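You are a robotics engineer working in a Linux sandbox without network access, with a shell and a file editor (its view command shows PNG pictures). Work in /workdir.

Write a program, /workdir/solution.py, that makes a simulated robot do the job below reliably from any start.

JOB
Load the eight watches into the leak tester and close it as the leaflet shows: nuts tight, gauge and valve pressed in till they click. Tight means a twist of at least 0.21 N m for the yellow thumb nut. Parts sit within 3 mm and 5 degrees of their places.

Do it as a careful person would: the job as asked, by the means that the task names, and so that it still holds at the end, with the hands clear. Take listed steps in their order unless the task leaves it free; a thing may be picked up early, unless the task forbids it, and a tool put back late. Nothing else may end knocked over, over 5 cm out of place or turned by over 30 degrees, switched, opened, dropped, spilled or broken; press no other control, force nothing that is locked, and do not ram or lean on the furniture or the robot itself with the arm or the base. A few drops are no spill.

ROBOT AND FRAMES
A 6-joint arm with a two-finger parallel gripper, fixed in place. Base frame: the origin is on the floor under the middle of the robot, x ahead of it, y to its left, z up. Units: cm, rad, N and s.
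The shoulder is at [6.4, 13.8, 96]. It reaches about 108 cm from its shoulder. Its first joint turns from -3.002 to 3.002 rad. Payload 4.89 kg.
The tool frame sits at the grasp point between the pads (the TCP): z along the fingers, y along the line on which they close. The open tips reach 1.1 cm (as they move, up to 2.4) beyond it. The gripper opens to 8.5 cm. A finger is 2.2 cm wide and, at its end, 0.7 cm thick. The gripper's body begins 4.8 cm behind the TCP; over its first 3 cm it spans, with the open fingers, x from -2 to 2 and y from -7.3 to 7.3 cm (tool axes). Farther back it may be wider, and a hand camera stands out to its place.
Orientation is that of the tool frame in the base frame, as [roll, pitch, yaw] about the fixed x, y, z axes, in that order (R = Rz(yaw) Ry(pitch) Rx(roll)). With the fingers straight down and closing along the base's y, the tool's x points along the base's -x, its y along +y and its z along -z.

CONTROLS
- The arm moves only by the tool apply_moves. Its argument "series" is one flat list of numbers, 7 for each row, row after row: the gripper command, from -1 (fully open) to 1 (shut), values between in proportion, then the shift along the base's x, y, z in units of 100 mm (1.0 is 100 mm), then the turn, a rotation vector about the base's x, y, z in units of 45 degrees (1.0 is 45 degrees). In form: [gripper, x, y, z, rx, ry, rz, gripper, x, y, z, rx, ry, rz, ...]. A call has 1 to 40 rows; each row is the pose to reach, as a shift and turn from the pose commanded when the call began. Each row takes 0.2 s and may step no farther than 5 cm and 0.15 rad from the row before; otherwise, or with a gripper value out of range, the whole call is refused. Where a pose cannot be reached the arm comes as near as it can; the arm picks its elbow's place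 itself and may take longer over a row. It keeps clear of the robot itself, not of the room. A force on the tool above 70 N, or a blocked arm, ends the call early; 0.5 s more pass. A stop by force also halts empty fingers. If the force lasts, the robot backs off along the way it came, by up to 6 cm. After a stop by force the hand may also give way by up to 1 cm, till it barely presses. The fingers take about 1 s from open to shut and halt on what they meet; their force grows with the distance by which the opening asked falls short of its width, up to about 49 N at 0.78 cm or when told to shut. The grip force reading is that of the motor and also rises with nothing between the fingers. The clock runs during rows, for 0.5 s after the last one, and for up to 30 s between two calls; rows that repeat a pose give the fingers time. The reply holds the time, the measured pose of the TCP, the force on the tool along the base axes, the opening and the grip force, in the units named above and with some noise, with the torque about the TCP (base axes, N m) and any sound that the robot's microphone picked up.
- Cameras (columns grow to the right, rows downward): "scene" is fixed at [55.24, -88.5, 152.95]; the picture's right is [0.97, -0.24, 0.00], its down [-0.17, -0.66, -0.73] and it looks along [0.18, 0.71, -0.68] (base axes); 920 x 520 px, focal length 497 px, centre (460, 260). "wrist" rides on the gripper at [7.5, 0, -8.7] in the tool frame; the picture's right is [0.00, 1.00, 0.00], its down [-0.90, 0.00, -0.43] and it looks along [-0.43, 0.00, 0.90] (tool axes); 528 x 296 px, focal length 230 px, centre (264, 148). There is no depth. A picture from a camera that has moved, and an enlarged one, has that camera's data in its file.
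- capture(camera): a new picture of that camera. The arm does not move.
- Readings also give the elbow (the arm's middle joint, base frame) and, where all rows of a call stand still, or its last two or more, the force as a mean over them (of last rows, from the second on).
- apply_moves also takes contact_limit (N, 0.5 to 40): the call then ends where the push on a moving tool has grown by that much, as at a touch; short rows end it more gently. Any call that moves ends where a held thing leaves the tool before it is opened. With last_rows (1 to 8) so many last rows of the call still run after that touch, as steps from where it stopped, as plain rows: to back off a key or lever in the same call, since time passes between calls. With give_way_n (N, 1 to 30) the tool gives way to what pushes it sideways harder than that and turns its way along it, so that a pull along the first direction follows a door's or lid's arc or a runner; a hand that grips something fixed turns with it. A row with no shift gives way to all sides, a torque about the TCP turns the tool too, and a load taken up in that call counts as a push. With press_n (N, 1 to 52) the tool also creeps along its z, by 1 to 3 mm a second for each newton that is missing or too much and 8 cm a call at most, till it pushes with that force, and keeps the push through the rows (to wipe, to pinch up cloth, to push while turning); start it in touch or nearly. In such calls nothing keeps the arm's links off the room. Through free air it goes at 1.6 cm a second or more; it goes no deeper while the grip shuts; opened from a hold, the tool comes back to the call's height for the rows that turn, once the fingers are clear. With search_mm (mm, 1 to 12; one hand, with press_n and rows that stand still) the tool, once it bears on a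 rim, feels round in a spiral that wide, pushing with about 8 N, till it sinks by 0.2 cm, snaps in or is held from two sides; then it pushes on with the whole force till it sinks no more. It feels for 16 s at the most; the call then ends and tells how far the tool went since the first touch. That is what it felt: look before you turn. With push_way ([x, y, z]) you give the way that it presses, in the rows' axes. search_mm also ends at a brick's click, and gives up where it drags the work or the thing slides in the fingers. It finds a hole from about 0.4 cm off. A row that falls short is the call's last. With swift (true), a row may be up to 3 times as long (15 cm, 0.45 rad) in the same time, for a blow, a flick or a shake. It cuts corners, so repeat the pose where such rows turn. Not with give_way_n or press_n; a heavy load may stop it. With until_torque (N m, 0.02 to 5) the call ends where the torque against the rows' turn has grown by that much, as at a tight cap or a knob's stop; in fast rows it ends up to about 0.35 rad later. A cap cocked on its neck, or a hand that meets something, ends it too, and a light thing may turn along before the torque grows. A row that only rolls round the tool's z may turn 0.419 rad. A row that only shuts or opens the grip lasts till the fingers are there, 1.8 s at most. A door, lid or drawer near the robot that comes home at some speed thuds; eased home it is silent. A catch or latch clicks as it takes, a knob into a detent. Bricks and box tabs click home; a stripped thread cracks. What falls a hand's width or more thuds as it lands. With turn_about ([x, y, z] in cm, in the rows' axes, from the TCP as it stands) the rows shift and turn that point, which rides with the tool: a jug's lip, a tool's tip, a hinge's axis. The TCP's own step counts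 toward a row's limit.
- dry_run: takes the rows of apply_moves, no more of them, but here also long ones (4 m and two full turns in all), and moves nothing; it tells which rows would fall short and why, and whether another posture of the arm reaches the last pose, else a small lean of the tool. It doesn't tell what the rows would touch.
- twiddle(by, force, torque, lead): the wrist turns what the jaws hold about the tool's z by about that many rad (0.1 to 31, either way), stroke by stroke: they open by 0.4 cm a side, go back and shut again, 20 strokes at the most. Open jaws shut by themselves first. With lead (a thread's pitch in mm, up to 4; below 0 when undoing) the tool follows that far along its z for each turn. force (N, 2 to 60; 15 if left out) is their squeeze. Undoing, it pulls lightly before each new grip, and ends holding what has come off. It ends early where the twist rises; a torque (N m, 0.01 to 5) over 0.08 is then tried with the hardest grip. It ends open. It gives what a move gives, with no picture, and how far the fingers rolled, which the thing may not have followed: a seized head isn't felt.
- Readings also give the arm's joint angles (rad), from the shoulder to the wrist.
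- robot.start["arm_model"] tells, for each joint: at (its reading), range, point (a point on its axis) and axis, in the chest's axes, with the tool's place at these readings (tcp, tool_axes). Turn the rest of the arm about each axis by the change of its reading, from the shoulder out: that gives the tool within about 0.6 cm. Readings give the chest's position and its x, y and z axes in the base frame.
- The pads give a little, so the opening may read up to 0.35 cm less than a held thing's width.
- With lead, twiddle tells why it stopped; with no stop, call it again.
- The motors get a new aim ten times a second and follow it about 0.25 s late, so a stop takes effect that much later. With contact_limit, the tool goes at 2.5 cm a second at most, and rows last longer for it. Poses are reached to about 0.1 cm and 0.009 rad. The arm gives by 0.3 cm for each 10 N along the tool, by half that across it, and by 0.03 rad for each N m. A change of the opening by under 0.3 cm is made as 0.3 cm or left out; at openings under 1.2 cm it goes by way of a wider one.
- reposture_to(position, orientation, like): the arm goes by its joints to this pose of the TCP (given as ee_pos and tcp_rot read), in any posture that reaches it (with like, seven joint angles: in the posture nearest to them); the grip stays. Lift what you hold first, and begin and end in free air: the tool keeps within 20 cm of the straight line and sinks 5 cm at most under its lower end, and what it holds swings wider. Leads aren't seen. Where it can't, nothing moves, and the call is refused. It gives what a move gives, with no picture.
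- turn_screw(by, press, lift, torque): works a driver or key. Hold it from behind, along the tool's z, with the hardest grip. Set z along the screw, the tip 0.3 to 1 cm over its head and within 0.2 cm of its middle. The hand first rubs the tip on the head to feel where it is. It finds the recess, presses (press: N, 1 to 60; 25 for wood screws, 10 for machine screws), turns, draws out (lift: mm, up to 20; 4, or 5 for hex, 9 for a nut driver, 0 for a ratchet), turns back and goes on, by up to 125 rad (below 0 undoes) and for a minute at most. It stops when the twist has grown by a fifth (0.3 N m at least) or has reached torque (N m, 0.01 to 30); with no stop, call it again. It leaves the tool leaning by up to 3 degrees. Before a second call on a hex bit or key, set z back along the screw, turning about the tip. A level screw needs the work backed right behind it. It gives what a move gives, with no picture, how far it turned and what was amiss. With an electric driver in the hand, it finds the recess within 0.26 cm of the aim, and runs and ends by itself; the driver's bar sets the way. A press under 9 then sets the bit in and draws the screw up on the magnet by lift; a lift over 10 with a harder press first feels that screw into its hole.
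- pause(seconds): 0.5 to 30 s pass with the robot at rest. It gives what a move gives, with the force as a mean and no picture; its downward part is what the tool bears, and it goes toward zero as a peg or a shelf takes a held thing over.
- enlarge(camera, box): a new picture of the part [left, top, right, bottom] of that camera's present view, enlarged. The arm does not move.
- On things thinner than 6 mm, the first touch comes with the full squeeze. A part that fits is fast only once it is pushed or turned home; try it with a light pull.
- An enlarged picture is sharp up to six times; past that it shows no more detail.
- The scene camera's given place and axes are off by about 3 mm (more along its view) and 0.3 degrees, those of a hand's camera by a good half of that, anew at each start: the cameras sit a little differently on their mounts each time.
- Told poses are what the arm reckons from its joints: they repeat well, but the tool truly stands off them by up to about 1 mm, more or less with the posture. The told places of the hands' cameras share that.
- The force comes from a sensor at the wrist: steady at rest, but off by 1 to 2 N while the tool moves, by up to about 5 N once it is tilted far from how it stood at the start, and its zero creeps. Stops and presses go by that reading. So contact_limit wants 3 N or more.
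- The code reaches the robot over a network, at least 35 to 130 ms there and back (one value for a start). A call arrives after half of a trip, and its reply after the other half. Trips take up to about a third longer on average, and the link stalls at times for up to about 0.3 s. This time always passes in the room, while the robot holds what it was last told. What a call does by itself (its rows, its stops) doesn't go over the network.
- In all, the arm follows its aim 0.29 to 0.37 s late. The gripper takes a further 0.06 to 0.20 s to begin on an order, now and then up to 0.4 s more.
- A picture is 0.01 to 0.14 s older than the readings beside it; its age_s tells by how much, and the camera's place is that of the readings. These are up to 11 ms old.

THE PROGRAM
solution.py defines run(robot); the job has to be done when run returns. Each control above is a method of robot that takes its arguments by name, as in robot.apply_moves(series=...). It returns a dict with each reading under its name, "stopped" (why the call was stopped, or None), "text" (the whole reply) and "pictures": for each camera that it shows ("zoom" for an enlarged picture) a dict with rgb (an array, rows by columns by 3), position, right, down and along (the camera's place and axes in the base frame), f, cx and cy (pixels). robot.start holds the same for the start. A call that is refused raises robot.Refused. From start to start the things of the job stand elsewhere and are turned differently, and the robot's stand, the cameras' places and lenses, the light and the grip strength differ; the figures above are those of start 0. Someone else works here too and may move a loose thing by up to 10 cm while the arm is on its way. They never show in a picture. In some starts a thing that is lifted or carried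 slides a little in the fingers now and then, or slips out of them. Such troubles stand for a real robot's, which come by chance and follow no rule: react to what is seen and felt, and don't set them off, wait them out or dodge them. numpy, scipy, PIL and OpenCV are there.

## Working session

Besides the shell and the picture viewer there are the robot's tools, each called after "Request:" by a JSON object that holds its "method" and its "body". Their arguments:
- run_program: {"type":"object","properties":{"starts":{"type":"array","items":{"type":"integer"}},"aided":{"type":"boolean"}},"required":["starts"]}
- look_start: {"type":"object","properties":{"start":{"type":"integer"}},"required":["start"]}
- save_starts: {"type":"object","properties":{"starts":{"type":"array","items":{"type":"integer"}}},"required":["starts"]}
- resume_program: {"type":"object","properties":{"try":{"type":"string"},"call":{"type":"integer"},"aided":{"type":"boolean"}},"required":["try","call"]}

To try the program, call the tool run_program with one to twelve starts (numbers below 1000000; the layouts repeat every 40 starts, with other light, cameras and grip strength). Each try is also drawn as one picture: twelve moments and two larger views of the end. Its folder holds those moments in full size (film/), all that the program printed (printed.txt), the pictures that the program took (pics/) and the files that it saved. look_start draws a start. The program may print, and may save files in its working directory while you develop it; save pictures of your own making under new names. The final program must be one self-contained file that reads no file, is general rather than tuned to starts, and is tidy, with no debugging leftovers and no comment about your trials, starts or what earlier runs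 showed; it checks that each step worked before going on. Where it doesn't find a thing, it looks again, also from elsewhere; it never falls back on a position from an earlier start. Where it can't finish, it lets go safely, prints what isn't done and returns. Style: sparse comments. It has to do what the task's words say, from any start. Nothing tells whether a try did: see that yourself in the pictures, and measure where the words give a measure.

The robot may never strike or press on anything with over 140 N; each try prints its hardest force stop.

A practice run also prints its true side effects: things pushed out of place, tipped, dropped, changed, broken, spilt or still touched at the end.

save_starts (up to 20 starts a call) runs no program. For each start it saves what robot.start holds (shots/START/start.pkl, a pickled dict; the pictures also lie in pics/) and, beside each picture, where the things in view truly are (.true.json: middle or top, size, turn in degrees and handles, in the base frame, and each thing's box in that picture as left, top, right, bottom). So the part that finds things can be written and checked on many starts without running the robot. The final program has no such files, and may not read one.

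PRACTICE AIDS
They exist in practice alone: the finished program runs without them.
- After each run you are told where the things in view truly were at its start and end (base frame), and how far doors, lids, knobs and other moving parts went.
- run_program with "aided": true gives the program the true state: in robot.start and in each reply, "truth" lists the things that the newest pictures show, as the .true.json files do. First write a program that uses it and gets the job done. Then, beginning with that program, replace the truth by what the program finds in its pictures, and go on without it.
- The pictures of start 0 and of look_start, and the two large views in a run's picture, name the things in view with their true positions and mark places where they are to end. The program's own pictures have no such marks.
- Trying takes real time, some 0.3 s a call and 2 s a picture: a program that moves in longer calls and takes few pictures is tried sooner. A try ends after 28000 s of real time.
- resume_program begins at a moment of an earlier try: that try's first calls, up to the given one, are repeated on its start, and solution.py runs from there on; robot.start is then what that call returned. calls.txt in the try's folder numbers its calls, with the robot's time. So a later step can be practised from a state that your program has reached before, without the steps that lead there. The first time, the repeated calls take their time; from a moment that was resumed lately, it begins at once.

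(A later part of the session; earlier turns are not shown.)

View /workdir/tmp/a.png

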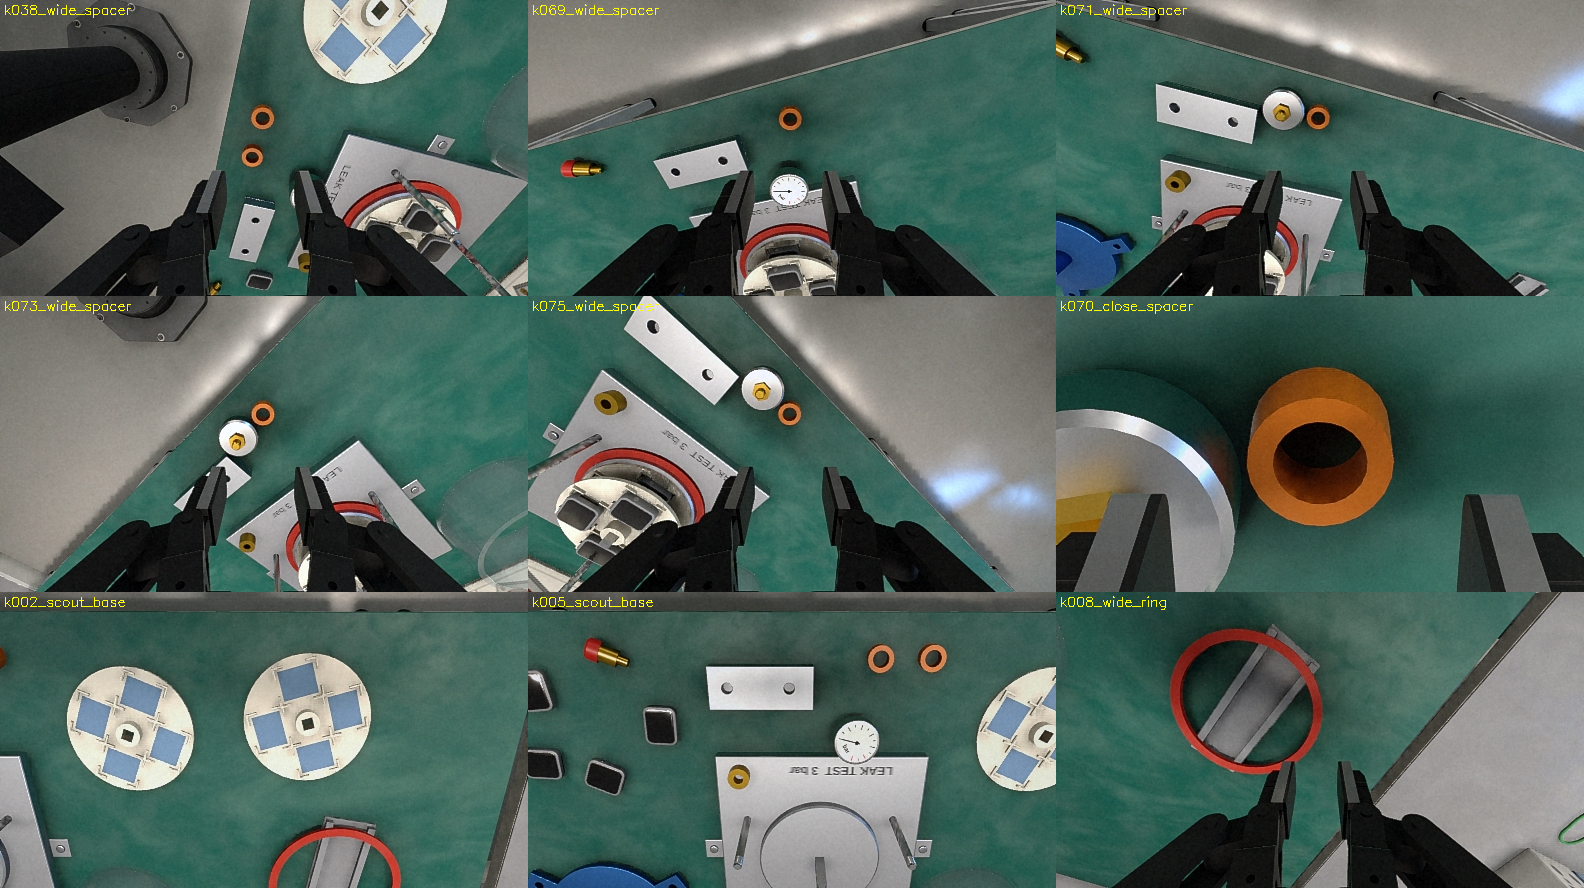

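```bash
cd /workdir && wc -l src/*.py && cat src/0_head.py src/1_shapes.py
```

```text
    94 src/0_head.py
   338 src/1_shapes.py
   417 src/2_vision.py
   137 src/3_arm.py
   225 src/4_bench.py
   256 src/5_plan.py
   210 src/6_hand.py
   146 src/7_scout.py
   363 src/8_job.py
    89 src/9_debug.py
  2275 total
"""Loads eight watches into the leak tester and closes it. Units: cm, rad, N."""
from collections import Counter
from contextlib import suppress
from functools import lru_cache
from itertools import chain, islice, product

import cv2
import numpy as np
from scipy.spatial import cKDTree
from scipy.spatial.transform import Rotation

PI = np.pi
UP = np.array([0.0, 0.0, 1.0])
HALF_TURN = np.diag([-1.0, -1.0, 1.0, 1.0])
BENCH = 74.0


class Trouble(Exception):
    """A step that cannot be finished."""


class Setback(Trouble):
    """A mishap after which a step may be tried again."""


class Slipped(Trouble):
    """The held part has left the fingers."""


def unit(v):
    v = np.asarray(v, float)
    return v / (np.linalg.norm(v, axis=-1, keepdims=True) + 1e-12)


def wrap(angle, period=2 * PI):
    return (angle + period / 2) % period - period / 2


def heading(angle):
    return np.stack([np.cos(angle), np.sin(angle), 0 * angle], -1)


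def bearing(v):
    return np.arctan2(v[1], v[0])


def turned(rotvec):
    return Rotation.from_rotvec(rotvec).as_matrix()


def rotvec(R):
    return Rotation.from_matrix(R).as_rotvec()


def frame(p=(0, 0, 0), R=None, yaw=0.0):
    T = np.eye(4)
    T[:3, :3] = turned(UP * yaw) if R is None else R
    T[:3, 3] = p
    return T


def inverse(T):
    return frame(-T[:3, :3].T @ T[:3, 3], T[:3, :3].T)


def carry(T, points):
    return np.asarray(points, float) @ T[:3, :3].T + T[:3, 3]


def shifted(T, step):
    return frame(T[:3, 3] + step, T[:3, :3])


def about(pivot, turn):
    """The motion that turns things about a point."""
    R = turned(turn)
    return frame(pivot - R @ pivot, R)


def yaw_of(T):
    return bearing(T[:3, 0])


def tilt_of(T):
    return np.arccos(np.clip(T[2, 2], -1, 1))


def apart(A, B):
    return np.linalg.norm(A[:2, 3] - B[:2, 3])


def pointing(yaw, lean=0.0):
    """Fingers down and leaning toward yaw, with the camera behind them."""
    return turned(UP * yaw) @ turned([0, -lean, 0]) @ np.diag([-1.0, 1.0, -1.0])
QUADRANTS = ((1, 1), (-1, 1), (-1, -1), (1, -1))


class Shape:
    """A part's edges, round sides, solid cores and colours, with z up from its foot."""

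    def __init__(self, radius, height, period=None):
        self.radius, self.height, self.period = radius, height, period
        self.edges = np.zeros((0, 4, 3))
        self.rods, self.cores, self.paint, self.pieces = [], [], [], []
        self.cloud, self.hull, self.skin = np.zeros((0, 3)), np.zeros((0, 3)), None

    def add(self, P, T, face, other):
        rows = np.stack(np.broadcast_arrays(P, unit(T), unit(face), unit(other)), 1)
        self.edges = np.concatenate([self.edges, rows])

    def outline(self, P, T, kind):
        """Adds a counter-clockwise, level curve; kind tells which faces meet in it."""
        out = np.cross(T, UP)
        faces = {"top": (UP, out), "hole": (UP, -out), "mark": (UP, UP), "bottom": (-UP, out),
                 "foot": (out, out), "inner": (-out, -out), "under": (-UP, -out), "clear": (UP, -UP)}[kind]
        self.add(P, T, *faces)

    def circle(self, r, z, kind, at=(0, 0), n=32):
        a = (np.arange(n) + 0.5) * 2 * PI / n
        self.outline(heading(a) * r + [at[0], at[1], z], heading(a + PI / 2), kind)

    def line(self, a, b, kind, n, yaw=0.0):
        a, b = carry(frame(yaw=yaw), [a, b])
        self.outline(a + np.outer((np.arange(n) + 0.5) / n, b - a), np.tile(b - a, (n, 1)), kind)

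    def box(self, hx, hy, z, kind, n, x=0.0, corner=0.0, rounded=False, yaw=0.0):
        for k, (sx, sy) in enumerate(QUADRANTS):
            mid = np.array([x + sx * (hx - corner), sy * (hy - corner), z])
            out = heading(k * PI / 2)
            span = 2 * ((hy, hx)[k % 2] - corner) * heading((k + 1) * PI / 2)
            self.line(mid + corner * out - span, mid + corner * out, kind, n, yaw)
            if rounded:
                a = (k + np.array([0.2, 0.5, 0.8])) * PI / 2
                self.outline(mid + corner * heading(a), heading(a + PI / 2), kind)

    def rod(self, r, z0, z1, at=(0, 0), n=6, solid=True):
        self.cores.append((at[0], at[1], r, z0, z1))
        if solid:
            self.solid(heading(np.linspace(0, 2 * PI, int(11 * r) + 5))[:, :2] * r + at[:2], z0, z1)
        if n:
            self.rods.append((np.array([at[0], at[1], 0.0]), r, z0 + (z1 - z0) * np.linspace(0.1, 0.9, n)))

    def solid(self, rim, z0, z1, hollow=False):
        """A convex prism for the hand to keep clear of."""
        layers = [np.column_stack([rim, np.full(len(rim), z)]) for z in np.linspace(z0, z1, int((z1 - z0) / 0.7) + 2)]
        middle = layers[-1].mean(0)
        self.pieces.append(np.vstack([layers[0], layers[-1]]))
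        self.hull = np.vstack([self.hull, self.pieces[-1][::3]])
        if not hollow:
            shares = np.arange(0.0, 1.0, 0.8 / np.linalg.norm(layers[-1] - middle, axis=1).max())
            layers += [middle + k * (layers[-1] - middle)[::max(1, int(0.9 / (k + 0.05)))] for k in shares]
        self.cloud = np.vstack([self.cloud] + layers)

    def slab(self, hx, hy, z0, z1, at=(0, 0)):
        corners = np.array([(hx, hy), (-hx, hy), (-hx, -hy), (hx, -hy), (hx, hy)]) + at
        sides = [np.linspace(a, b, int(np.linalg.norm(b - a) / 0.6) + 2)[1:] for a, b in zip(corners, corners[1:])]
        self.solid(np.vstack(sides), z0, z1)

    def colour(self, name, r, z, n=12, start=0.0, face=1):
        """Coloured spots on a face that looks up (1), outward (0) or down (-1)."""
        out = heading(start + np.arange(n) * 2 * PI / n)
        self.paint.append((name, out * r + UP * z, out * (face == 0) + UP * face))

    def middle(self, T):
        return carry(T, UP * self.height / 2)

    def facing(self, eye):
        """Points and tangents of the edges that face an eye in the part's frame."""
        P, T, face, other = self.edges.transpose(1, 0, 2)
        sight = unit(eye - P)
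        seen = np.maximum((sight * face).sum(1), (sight * other).sum(1)) > 0.12
        points, tangents = [P[seen]], [T[seen]]
        for centre, r, heights in self.rods:
            away = np.linalg.norm((eye - centre)[:2])
            if away > max(1.5 * r, 0.2 * abs(eye[2] - heights[0])):
                for side in (1, -1):
                    rim = centre + r * heading(bearing(eye - centre) + side * np.arccos(r / away))
                    points.append(rim + np.outer(heights, UP))
                    tangents.append(np.tile(UP, (len(heights), 1)))
        return np.concatenate(points), np.concatenate(tangents)

    def silhouette(self, eye, n=48):
        """Points and tangents around a rounded, convex body."""
        sight = unit(eye - UP * self.height / 2)
        across = unit(np.cross(sight, [0.61, 0.78, 0.1]))
        rays = self.skin - eye
        flat = rays @ np.column_stack([across, np.cross(sight, across)]) / (rays @ sight)[:, None] * 1e3
        order = cv2.convexHull(flat.astype(np.float32), returnPoints=False)[:, 0]
        order = np.append(order, order[0])
        length = np.append(0, np.cumsum(np.linalg.norm(np.diff(flat[order], axis=0), axis=1)))
        P = np.column_stack([np.interp(np.arange(3 * n) * length[-1] / (3 * n), length, c) for c in self.skin[order].T])
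        return P[1::3], unit(P[2::3] - P[::3])

    def hides(self, points, eye, grow):
        """Which points (in the part's frame) lie behind its cores."""
        if not self.cores:
            return np.zeros(len(points), bool)
        x, y, r, z0, z1 = np.array(self.cores).T
        d = eye - points
        ox, oy, oz = points[:, :1] - x, points[:, 1:2] - y, points[:, 2:]
        a = d[:, :1] ** 2 + d[:, 1:2] ** 2 + 1e-9
        b = ox * d[:, :1] + oy * d[:, 1:2]
        root = np.sqrt(np.maximum(b * b - a * (ox * ox + oy * oy - (r + grow) ** 2), 0))
        ta, tb = (z0 - grow - oz) / (d[:, 2:] + 1e-9), (z1 + grow - oz) / (d[:, 2:] + 1e-9)
        enter = np.maximum(np.maximum((-b - root) / a, np.minimum(ta, tb)), 0)
        leave = np.minimum(np.minimum((root - b) / a, np.maximum(ta, tb)), 1)
        return (leave > enter + 1e-6).any(1)


STUDS = heading(np.arange(3) * 2 * PI / 3) * 9.2
PORT = np.array([-9.8, -8.5, 3.0])
PLATE_TOP, BOSS_TOP, POST_TOP, STUD_TOP = 1.6, 2.8, 8.3, 11.3
POCKET, DISC_PLATE = 3.9, 0.4


def base_shape():
    s = Shape(16.0, STUD_TOP, 2 * PI)
    s.box(11.66, 10.9, 1.56, "top", 20, corner=0.5)
    s.slab(11.7, 11.0, 0, PLATE_TOP)
    for y in (-12.0, 12.0):
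        s.slab(1.2, 1.1, 0, 0.6, (0, y))
    s.circle(6.51, BOSS_TOP, "top", n=64)
    s.circle(6.69, PLATE_TOP, "foot", n=64)
    s.rod(6.5, PLATE_TOP, BOSS_TOP, n=0)
    for stud in STUDS:
        s.rod(0.395, PLATE_TOP, 10.0, stud, n=10)
        s.rod(0.38, 10.0, STUD_TOP - 0.1, stud, n=0)
        s.circle(0.31, STUD_TOP, "mark", stud, n=8)
    s.circle(1.1, PORT[2], "top", PORT, n=20)
    s.circle(0.49, PORT[2], "hole", PORT, n=12)
    s.circle(1.1, PLATE_TOP, "foot", PORT, n=20)
    s.rod(1.1, PLATE_TOP, PORT[2], PORT, n=2)
    s.box(0.3, 0.3, POST_TOP, "mark", 2)
    s.box(0.49, 0.49, BOSS_TOP, "foot", 2)
    s.rod(0.49, BOSS_TOP, 8.0, n=0)
    return s


def tube_shape(outer, inner, height, colour, n):
    s = Shape(outer, height)
    s.circle(outer, height, "top", n=n)
    s.circle(inner, height, "hole", n=n)
    if colour:
        s.circle(outer, 0, "bottom", n=n)
        s.colour(colour, (outer + inner) / 2, height, n=n // 2)
    return s


def ring_shape():
    s = tube_shape(7.75, 6.81, 0.5, "red", 72)
    s.circle(6.81, 0, "inner", n=72)
    for a in np.arange(48) * PI / 24:
        s.rod(0.45, 0, 0.5, heading(a) * 7.28, n=0)
    return s


def barrel_shape():
    s = tube_shape(7.45, 6.84, 7.0, None, 90)
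    s.circle(7.45, 0, "clear", n=40)
    s.circle(6.84, 0, "clear", n=40)
    s.rod(7.45, 0, 7.0, n=8, solid=False)
    s.solid(heading(np.arange(80) * PI / 40)[:, :2] * 7.3, 0, 7.0, hollow=True)
    s.cores, s.pieces = [], []
    return s


def spacer_shape():
    s = tube_shape(1.2, 0.77, 1.2, "orange", 32)
    s.circle(0.77, 0, "under")
    s.rod(1.2, 0, 1.2, n=6)
    s.colour("orange", 1.2, 0.6, face=0)
    return s


def disc_shape():
    s = Shape(6.4, 1.6, PI / 2)
    s.circle(6.4, 0.38, "top", n=64)
    s.circle(1.2, 1.58, "top", n=20)
    s.box(0.55, 0.55, 1.58, "hole", 4)
    s.rod(6.4, 0, 0.38, n=0)
    s.rod(1.2, 0.38, 1.58, n=2)
    for k in range(4):
        s.box(1.45, 1.75, 0.38, "mark", 6, x=POCKET, corner=0.5, yaw=k * PI / 2)
        brackets = [(POCKET + sx * x, sy * y, 0.8) for sx, sy in QUADRANTS for x, y in ((1.8, 1.5), (1.8, 2.1), (1.2, 2.1))]
        s.cloud = np.vstack([s.cloud, carry(frame(yaw=k * PI / 2), brackets)])
    s.colour("white", 5.0, 0.38, n=4, start=PI / 4)
    return s


def watch_shape():
    s = Shape(2.3, 1.1, PI)
    s.box(1.39, 1.69, 1.06, "mark", 10, corner=0.53, rounded=True)
    arc = np.linspace(0, PI / 2, 6)
    s.skin = np.vstack([heading(arc + k * PI / 2) * (0.39 + 0.31 * np.sin(a)) + [0.94 * sx, 1.24 * sy, z]
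                        for a in arc for z in (0.31 - 0.31 * np.cos(a), 0.81 + 0.31 * np.cos(a))
                        for k, (sx, sy) in enumerate(QUADRANTS)])
    for at in ((0.8, 1.1), (-0.8, 1.1), (0.8, -1.1), (-0.8, -1.1), (0.8, 0), (-0.8, 0), (0, 1.1), (0, -1.1)):
        s.rod(0.78, 0, 1.0, at, n=0, solid=False)
    s.slab(1.6, 1.9, 0, 1.1)
    s.colour("grey", 0.9, 1.06, n=6)
    s.colour("dark", 0.9, 1.06)
    s.colour("pale", 0.9, 0.0, face=-1)
    return s


def lid_shape():
    s = Shape(10.7, 3.5, 2 * PI / 3)
    a = (np.arange(72) + 0.5) * PI / 36
    a = a[abs(wrap(a, 2 * PI / 3)) > 0.2]
    s.outline(heading(a) * 7.45 + UP * 1.27, heading(a + PI / 2), "top")
    s.circle(1.5, 3.48, "top", n=24)
    s.circle(0.49, 3.48, "hole", n=12)
    s.rod(7.45, 0.5, 1.27, n=0)
    s.rod(6.7, 0, 0.5, n=0)
    s.rod(1.5, 1.27, 3.48, n=4)
    for stud in STUDS:
        corners = [(7.6, -1.29, 1.26), (10.59, -1.29, 1.26), (10.59, 1.29, 1.26), (7.6, 1.29, 1.26)]
        for k in range(3):
            s.line(corners[k], corners[k + 1], "top", 7, yaw=bearing(stud))
        s.circle(0.49, 1.26, "hole", stud, n=14)
        s.rod(1.29, 0.5, 1.26, stud, n=0)
    s.colour("blue", 5.0, 1.27)
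    s.colour("blue", 8.1, 1.27, n=3)
    return s


def nut_shape():
    s = Shape(1.52, 1.88, 2 * PI / 7)
    a = np.arange(70) * 2 * PI / 70
    P = heading(a) * (1.356 + 0.16 * np.cos(7 * a))[:, None]
    T = np.roll(P, -1, 0) - np.roll(P, 1, 0)
    s.outline(P + UP * 1.87, T, "top")
    s.outline(P[::2] + UP * 0.55, T[::2], "bottom")
    s.circle(0.43, 1.87, "hole", n=20)
    s.circle(0.43, 0, "under", n=14)
    s.circle(0.7, 0, "bottom", n=20)
    s.rod(0.7, 0, 0.55, n=3, solid=False)
    s.rod(1.25, 0.55, 1.87, n=0, solid=False)
    s.solid(heading(np.arange(20) * PI / 10)[:, :2] * 1.5, 0, 1.88)
    s.colour("gold", 0.85, 1.87)
    s.colour("gold", 1.0, 0.55, face=-1)
    s.colour("gold", 1.25, 1.2, face=0)
    return s


def valve_shape():
    s = Shape(1.0, 3.8)
    s.rod(0.45, 0.1, 1.0, n=6)
    s.rod(0.8, 1.0, 2.6, n=10)
    s.rod(1.0, 2.6, 3.6, n=8)
    s.circle(0.42, 0.05, "bottom", n=14)
    s.circle(0.8, 1.0, "bottom", n=24)
    s.circle(1.0, 2.6, "bottom", n=28)
    s.circle(1.0, 3.6, "top", n=28)
    s.circle(0.8, 3.8, "mark", n=20)
    s.colour("red", 1.02, 3.1, face=0)
    s.colour("red", 0.4, 3.82, n=4)
    return s


def gauge_shape():
    s = Shape(2.2, 3.65)
    s.rod(0.45, 0.1, 1.0, n=6)
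    s.rod(0.8, 1.0, 2.0, n=0)
    s.rod(2.19, 2.0, 3.55, n=6)
    s.circle(0.42, 0.05, "bottom", n=12)
    s.circle(2.19, 2.02, "bottom", n=40)
    s.circle(2.19, 3.55, "top", n=40)
    s.circle(1.95, 3.63, "mark", n=48)
    s.circle(0.19, 3.64, "mark", n=8)
    s.colour("grey", 1.1, 3.63)
    return s


def block_shape():
    s = Shape(5.4, 1.8, 2 * PI)
    s.box(1.97, 4.97, 1.78, "top", 14)
    for y in (-3.2, 2.7):
        s.circle(0.54, 1.78, "hole", (0, y), n=14)
    for y in (-3.0, -1.0, 1.0, 3.0):
        s.rod(1.95, 0, 1.78, (0, y), n=0, solid=False)
    s.slab(2.0, 5.0, 0, 1.8)
    return s


def stand_shape():
    s = Shape(7.7, 1.3)
    s.rod(7.7, 0, 1.25, n=0)
    return s


SHAPES = {"base": base_shape(), "ring": ring_shape(), "disc": disc_shape(), "watch": watch_shape(),
          "spacer": spacer_shape(), "barrel": barrel_shape(), "lid": lid_shape(), "nut": nut_shape(),
          "valve": valve_shape(), "gauge": gauge_shape(), "block": block_shape(), "stand": stand_shape()}
LARGE, SMALL = ("ring", "disc", "lid", "block", "barrel"), ("nut", "spacer", "valve", "gauge", "watch")


def overturned(kind, T):
    return T @ about(UP * SHAPES[kind].height / 2, [0, PI, 0])


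def displacement(kind, A, B):
    """The farthest that a point of a part moves between two poses; a round part may spin freely."""
    shape = SHAPES[kind]
    if shape.period is None:
        ends = [np.zeros(3), UP * shape.height]
        return max(np.linalg.norm(carry(A, ends) - carry(B, ends), axis=1).max(), shape.radius * np.linalg.norm((A - B)[:3, 2]))
    return np.linalg.norm(carry(A, shape.hull) - carry(B, shape.hull), axis=1).max()


def tip_reach(width):
    """How far the fingertips stand beyond the TCP."""
    return np.sqrt(32.5 - (width / 2 - 0.6) ** 2) - 3.27


@lru_cache(maxsize=None)
def hand_boxes(width):
    """The hand as boxes (low corner, high corner) in the tool frame."""
    w, tip = width / 2, tip_reach(width)
    wide = 6.3 + 0.12 * width
    finger = [((-1.1, w, tip - 3.8), (1.1, w + 0.72, tip)),
              ((-0.8, w + 0.7, tip - 3.8), (0.8, w + 1.4, tip - 0.55)),
              ((-1.45, max(w - 0.5, 0), tip - 6.3), (1.45, w + 3.0, tip - 3.8)),
              ((-1.9, 0.5, -9.8), (1.9, wide, tip - 6.3))]
    other = [((lo[0], -hi[1], lo[2]), (hi[0], -lo[1], hi[2])) for lo, hi in finger]
    body = [((-2.0, -2.0, -9.8), (2.0, 2.0, -4.8)), ((-3.8, -3.8, -20.0), (3.8, 3.8, -9.8)),
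            ((5.7, -1.4, -12.0), (9.4, 1.4, -8.2)), ((-5.8, -5.8, -30.0), (5.8, 5.8, -19.0))]
    return np.array(finger + other + body)


def box_corners(box):
    return np.array([(x, y, z) for x in box[:, 0] for y in box[:, 1] for z in box[:, 2]])
```

```bash
cd /workdir && cat src/8_job.py
```

```text
LID_SEAT, THREAD_START, NUT_SEAT = 8.6, 10.66, 9.9
PITCH, TIGHT = 1.25, 0.32
# The height at which a part has arrived when it touches, if not nearly none.
ARRIVED = {"ring": 1.25, "valve": 0.8, "gauge": 0.6, "lid": 0.17, "watch": 0.32}


class Seat:
    """A kind of part, the poses in which it may end, and the height at which it meets its guide."""

    def __init__(self, kind, goals, entry):
        self.kind, self.goals, self.entry = kind, goals, entry

    def vacant(self, bench):
        taken = [T[:3, 3] for kind, T in bench.fitted if kind == self.kind]
        return [goal for goal in self.goals if all(np.linalg.norm(goal[:3, 3] - p) > 1.5 for p in taken)]

    def goal_of(self, T):
        """The goal in which a part with a pose sits, or None."""
        shape, nut = SHAPES[self.kind], self.kind == "nut"
        for goal in self.goals:
            off = inverse(goal) @ T
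            square = shape.period is None or nut or abs(wrap(yaw_of(off), shape.period)) < 0.1
            level = tilt_of(off) < min(0.25 / shape.radius + 0.01, 0.1)
            if square and level and np.linalg.norm(off[:2, 3]) < 0.3 and (-1.1 if nut else -0.4) < off[2, 3] < 0.3:
                return goal
        return None


class Job:
    def __init__(self, robot):
        self.robot, self.hand = robot, Hand(robot)
        self.arm, self.scout = self.hand.arm, Scout(self.hand)
        self.bench, self.planner, self.done = None, None, []

    def begin(self):
        if self.bench: return  #DBG
        self.scout.find_tester()
        self.bench, self.planner = self.scout.bench, Planner(self.arm, self.scout.bench)
        self.scout.survey()

    def choose(self, kind, goals):
        """The next pick toward a goal: straight in, by way of a free spot, or to make room."""
        bench, planner = self.bench, self.planner
        while True:
            fallen = [part for part in bench.loose if bench.on_tester(part.middle, 1.0) and part.inspected]
            parts = fallen or bench.all_of(kind)
            plans = [plan for plan in (planner.direct(part, goals) for part in parts if part.kind == kind) if plan]
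            if plans:
                return min(plans, key=lambda plan: plan.cost - 2 * plan.part.rank)
            moves = [(part, goals if part.kind == kind else None) for part in parts]
            moves += [(other, None) for part in parts for other in bench.neighbours(part)]
            plan = next(filter(None, (planner.indirect(*move) for move in moves)), None)
            if plan:
                return plan
            if any(part.barred for part in parts):
                for part in parts:
                    part.barred = []
            elif not self.scout.finds_more(kind):
                raise Trouble("no %s could be found or reached" % kind)

    def reach_for(self, plan):
        """Brings the open fingers just over a part and measures it; False if things are not as planned."""
        hand, arm, bench, part, grip = self.hand, self.arm, self.bench, plan.part, plan.grip
        planned = part.pose
        hand.travel(arm.within(hand.raised(above(planned @ grip.tool, 3.5))))
        arm.open(grip.width + 2 * plan.gap)
        view = hand.look()
        keep("wide", [view], part.kind, part.pose)  #DBG
        bench.add_mat(view)
        bench.update(view)
        if part in bench.loose and (part.rank < 1.0 or part.kind in LYING) and not part.inspected:
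            if not bench.examine(part, [hand.look(part.middle, SHAPES[part.kind].radius + 2.5)], True):
                return self.doubt(part)
        if part not in bench.loose or displacement(part.kind, planned, part.pose) > 1.0:
            log("not as planned", part, part in bench.loose)  #DBG
            return False
        points, pick = bench.obstacles(part.middle, bench.things(part)), part.pose @ grip.tool
        if room(pick, grip.width, plan.gap, points, bench.z - 0.1) < 0.1 or hand.go(above(pick, 3.5), contact_limit=6.0):
            log("BARRED on the way")  #DBG
            part.barred.append(grip)
            return False
        if not bench.examine(part, hand.views_of(part.kind, part.pose)):
            return self.doubt(part)
        return displacement(part.kind, planned, part.pose) < 1.5

    def doubt(self, part):
        """Looks afresh for a part that is not as the map had it."""
        log("DOUBT", part)  #DBG
        self.hand.withdraw()
        self.scout.look_at(part.middle, 36, bearing(part.middle - self.arm.hip))
        if self.bench.lacking(part.kind) > 0 and not overlapping(part.kind, part.middle, self.bench.sure):
            self.scout.inspect(part.kind, [part.middle], hints=[part.pose])
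        return False

    def take(self, plan):
        """Picks a part up; returns False if that did not work."""
        hand, arm, bench, part, grip = self.hand, self.arm, self.bench, plan.part, plan.grip
        if not self.reach_for(plan):
            return False
        pick = part.pose @ grip.tool
        hand.go(above(pick, 3.0), rest=0)
        blocked = hand.go(pick, pace=0.5, contact_limit=5.0)
        if blocked and arm.pose[2, 3] < pick[2, 3] + 0.25:
            blocked = hand.go(above(arm.aim, 0.12))
        if blocked or not hand.close_on(part, grip, plan.final):
            log("BARRED", blocked, arm.pose[2, 3] - pick[2, 3], arm.width)  #DBG
            arm.open(grip.width + 2 * plan.gap)
            hand.go(above(pick, 3.0))
            part.barred.append(grip)
            return False
        if part.kind == "ring" and not bench.fixed and part.pose[2, 3] > bench.z + 0.6 and not bench.on_tester(part.middle, 6.0):
            bench.fixed.append(("stand", frame([*part.pose[:2, 3], bench.z])))
        return True

    def lay_down(self, goal=None):
        """Sets the load on a free spot of the mat; returns its pose there."""
        hand, bench, kind = self.hand, self.bench, self.hand.held.kind
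        for _ in range(5):
            if goal is None:
                poses = (self.planner.free_poses(Fit(*hand.load[0]), hand.held.grip, tilt) for tilt in RESTS.get(kind, (0.0,)))
                goal = next(chain.from_iterable(poses), None)
            if goal is None:
                break
            hand.travel(self.arm.within(hand.raised(hand.holding_at(goal))))
            bench.update(hand.look(), hand.load)
            hand.has_slid()
            part = Fit(kind, goal, rank=1.2)
            if self.planner.clear_for(part, hand.held.grip):
                hand.travel(hand.holding_at(goal, 2.5))
                if hand.lower(goal, 2.0, 4.0) < 0.7:
                    hand.let_go(0.5)
                    hand.withdraw()
                    bench.last_seen[kind] = part.middle
                    if tilt_of(goal) < 0.1:
                        bench.loose.append(part)
                    return goal
                bench.fixed.append(("block", frame([*goal[:2, 3], bench.z])))
            goal = None
        raise Trouble("there was no room to set the %s down" % kind)

    def fill(self, seat):
        """Fits parts till a seat is full, starting afresh whenever something goes amiss."""
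        hand, bench, lost, tries = self.hand, self.bench, None, Counter()
        while seat.vacant(bench):
            tries[len(bench.fitted)] += 1
            if tries[len(bench.fitted)] > 16:
                raise Trouble("the %s could not be fitted" % seat.kind)
            try:
                if hand.held:
                    self.lay_down()
                if lost:
                    self.scout.search(lost)
                    lost = None
                if self.accept_fallen(seat):
                    continue
                plan = self.choose(seat.kind, seat.vacant(bench))
                log("\nplan", plan.part, "final" if plan.final else "RELAY", "tool", show(plan.part.pose @ plan.grip.tool), "cost %.2f" % plan.cost, plan.gap, "goal", show(plan.goal))  #DBG
                if not self.take(plan):
                    continue
                if not plan.final:
                    lost = plan.part.kind if tilt_of(self.lay_down(plan.goal)) > 0.1 else None
                    continue
                goal = self.insert(seat)
                if goal is not None and not self.confirm(seat, goal):
                    lost = seat.kind
            except Slipped:
                lost, T = hand.load[0]
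                log("SLIPPED", lost, show(T), self.arm.state["time"], self.arm.width, self.arm.state["grasp_force"], extra(self.arm.state))  #DBG
                hand.held, bench.last_seen[lost] = None, SHAPES[lost].middle(T)
            except Setback as setback:
                log("SETBACK", setback)  #DBG

    def accept_fallen(self, seat):
        """Leaves a part that needs no more than to lie in its seat where it has fallen into it."""
        for part in self.bench.all_of(seat.kind) if seat.kind in LARGE + ("spacer",) else []:
            goal = seat.goal_of(part.pose)
            if goal is not None:
                self.bench.loose.remove(part)
                self.confirm(seat, goal)
                return True
        return False

    def insert(self, seat):
        """Brings the load into its seat and lets go; returns its pose there, or None if it did not go in."""
        hand, kind = self.hand, seat.kind
        for attempt in range(5):
            goal = self.planner.best_goal(kind, hand.held.grip, seat.vacant(self.bench), self.bench.things())[1]
            if goal is None:
                return None
            aimed = self.planner.leaned(goal, hand.held.grip)
            hover = max(seat.entry + 0.8, 2.2)
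            hand.travel(hand.holding_at(aimed, hover))
            if hand.has_slid():
                continue
            arrived = ARRIVED.get(kind, 0.25)
            left = hand.lower(aimed, seat.entry + 0.4)
            if arrived < left < seat.entry + 0.3 and (attempt or kind == "lid"):
                hand.press(10.0, search_mm=3.0)
                left = hand.height_over(aimed)
                log("FELT", left, show(inverse(aimed) @ hand.load[0][1]))  #DBG
            if left <= arrived and self.fasten(kind, aimed):
                if hand.held:
                    hand.let_go()
                hand.withdraw()
                return goal
            log("STUCK", kind, left)  #DBG
            hand.go(hand.holding_at(aimed, hover), pace=1.0)
        self.lay_down()
        self.scout.check_seat(goal[:3, 3])
        return None

    def fasten(self, kind, goal):
        """What a part needs once it touches its seat."""
        hand = self.hand
        if kind == "barrel":
            for _ in range(5):
                if apart(hand.load[0][1], goal) > 0.045:
                    hand.lower(goal, 0.4)
        if kind == "nut":
            hand.held = None
            self.turn_nut(33.0, 0.06)
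        if kind in ("valve", "gauge"):
            return any("snap" in hand.press(force, 15) for force in (30.0, 52.0, 52.0))
        return True

    def turn_nut(self, angle, torque):
        """Screws the nut between the fingers down; tells whether the torque was reached."""
        if FAST: self.arm.open(3.9); return True  #DBG
        reached = False
        while angle > 0.5 and not reached:
            state = self.robot.twiddle(by=min(angle, 17.0), force=15.0, torque=torque, lead=PITCH)
            log("twiddle", state["ee_pos"], state["fingers rolled"], state["stopped"], extra(state))  #DBG
            self.arm.state = state
            self.arm.aim = self.arm.pose
            reached = "twist" in (state["stopped"] or "")
            angle -= max(abs(state["fingers rolled"]), 3.0)
            if state["stopped"]:
                break
        self.arm.open(3.9)
        return reached

    def bed_ring(self, ring, goal):
        """Presses the ring down on the side where it hangs on the boss."""
        hand, points = self.hand, self.bench.obstacles(goal[:3, 3], self.bench.things())
        for aside, turn in product((0.0, 0.25, -0.25, 0.5, -0.5), (PI / 2, -PI / 2)):
            a = bearing(-ring[:3, 2]) + aside
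            T = pinch(goal[:3, 3] + heading(a) * 8.1 + UP * 0.3, a + turn, 0.0, 0.0)
            if self.arm.reaches(T, 1.0) and room(T, 0.0, 0.0, points, self.bench.z) > 0.12:
                self.arm.open(0.0)
                hand.travel(shifted(T, UP * 2.5))
                hand.go(T, pace=0.4, contact_limit=10.0, rest=0)
                hand.withdraw()
                self.arm.open(4.0)
                return

    def confirm(self, seat, goal):
        """Checks in pictures that a part sits in its place, else maps it as loose; False if it is not to be seen."""
        hand, bench, kind = self.hand, self.bench, seat.kind
        seated = shifted(goal, UP * (NUT_SEAT + 0.1 - THREAD_START)) if kind == "nut" else goal
        if FAST: seated = goal  #DBG
        views = hand.views_of(kind, seated)
        fit = placed(views, kind, seated, bench.tester)
        log("placed", fit, show(inverse(seated) @ fit.pose))  #DBG
        keep("placed", views, kind, seated)  #DBG
        if kind == "ring" and seat.goal_of(fit.pose) is None and apart(fit.pose, goal) < 0.4:
            self.bed_ring(fit.pose, goal)
        if fit.merit < 0.5 or seat.goal_of(fit.pose) is None:
            bench.last_seen[kind] = SHAPES[kind].middle(seated)
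            fit = self.scout.measure(kind, [bench.last_seen[kind]], hints=[seated, fit.pose])
            if fit is None:
                return False
            if seat.goal_of(fit.pose) is None:
                bench.enter(fit)
                return True
        if kind == "disc":
            seated = goal @ frame(yaw=wrap(yaw_of(fit.pose) - yaw_of(goal), PI / 2))
            seated = settle(views, kind, seated, bench.tester, 0.1).pose
        bench.fitted.append((kind, shifted(seated, UP * (fit.pose[2, 3] - seated[2, 3])) if kind == "nut" else seated))
        self.scout.record()
        return True

    def around(self, z, count, spot=(0, 0)):
        """The poses at a spot of the tester, turned in equal steps."""
        return [self.bench.base @ frame((spot[0], spot[1], z), yaw=k * 2 * PI / count) for k in range(count)]

    def fit_part(self, kind, z, top, count=24, spot=(0, 0)):
        self.fill(Seat(kind, self.around(z, count, spot), top - z))

    def load_watches(self):
        disc = [T for kind, T in self.bench.fitted if kind == "disc"][-1]
        self.fill(Seat("watch", [disc @ frame(heading(a) * POCKET + UP * DISC_PLATE, yaw=a) for a in np.arange(4) * PI / 2], 0.5))

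    def fit_nuts(self):
        """Runs all nuts down before any is tightened, so that the lid stays level."""
        for stud in STUDS:
            self.fit_part("nut", THREAD_START, STUD_TOP, 14, stud)
        for _ in range(2):
            for k in range(-3, 0):
                self.tighten(k)

    def tighten(self, index):
        """Turns a fitted nut till the twist is reached, and sees that it then bears on the lid."""
        hand, bench, grip = self.hand, self.bench, grips("nut", np.eye(4), True)[0]
        for _ in range(3):
            nut = bench.fitted[index][1]
            goals = [nut @ frame(yaw=a) for a in np.arange(14) * PI / 7]
            goal = self.planner.best_goal("nut", grip, goals, [("base", bench.base)])[1]
            if goal is None:
                break
            pick = self.planner.leaned(goal, grip) @ grip.tool
            self.arm.open(4.2)
            hand.travel(shifted(pick, UP * 2.8))
            if FAST: return  #DBG
            hand.go(pick, pace=0.5, contact_limit=5.0)
            tight = self.turn_nut(34.0, TIGHT)
            hand.withdraw()
            seated = shifted(nut, UP * (bench.z + NUT_SEAT - nut[2, 3]))
            fit = placed(hand.views_of("nut", seated), "nut", seated, bench.tester[:-3])
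            log("tightened", tight, fit, show(inverse(seated) @ fit.pose))  #DBG
            bench.fitted[index] = "nut", shifted(nut, UP * (fit.pose[2, 3] - nut[2, 3]))
            if tight and fit.merit > 0.5 and fit.pose[2, 3] < seated[2, 3] + 0.3:
                return
        raise Trouble("a nut did not get tight")

    def steps(self):
        return [("ring", lambda: self.fit_part("ring", PLATE_TOP, BOSS_TOP + 0.2)),
                ("lower disc", lambda: self.fit_part("disc", BOSS_TOP, POST_TOP, 4)),
                ("lower watches", self.load_watches),
                ("lower spacer", lambda: self.fit_part("spacer", 4.4, POST_TOP)),
                ("upper disc", lambda: self.fit_part("disc", 5.6, POST_TOP, 4)),
                ("upper watches", self.load_watches),
                ("upper spacer", lambda: self.fit_part("spacer", 7.2, POST_TOP)),
                ("barrel", lambda: self.fit_part("barrel", 2.1, STUD_TOP)),
                ("lid", lambda: self.fit_part("lid", LID_SEAT, STUD_TOP - 0.4, 3)),
                ("nuts", self.fit_nuts),
                ("valve", lambda: self.fit_part("valve", PORT[2] - 1.0, PORT[2], 24, PORT)),
                ("gauge", lambda: self.fit_part("gauge", LID_SEAT + 2.5, LID_SEAT + 3.5))]

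    def finish(self):
        """Sets down whatever is still held and takes the hand clear."""
        if self.bench:
            if self.hand.held:
                with suppress(Trouble):
                    self.lay_down()
            if self.hand.held:
                self.hand.let_go()
            self.hand.withdraw()


def run(robot):
    robot = Counted(robot)  #DBG
    job = Job(robot)
    job = resumed(robot) or job  #DBG
    try:
        job.begin()
        for name, step in job.steps()[len(job.done):]:
            checkpoint(job, name)  #DBG
            step()
            job.done.append(name)
    except (Trouble, robot.Refused) as trouble:
        print("Stopped: %s. Not done: %s." % (trouble, ", ".join(name for name, _ in job.steps() if name not in job.done)))
    with suppress(Trouble, robot.Refused):
        job.finish()
```

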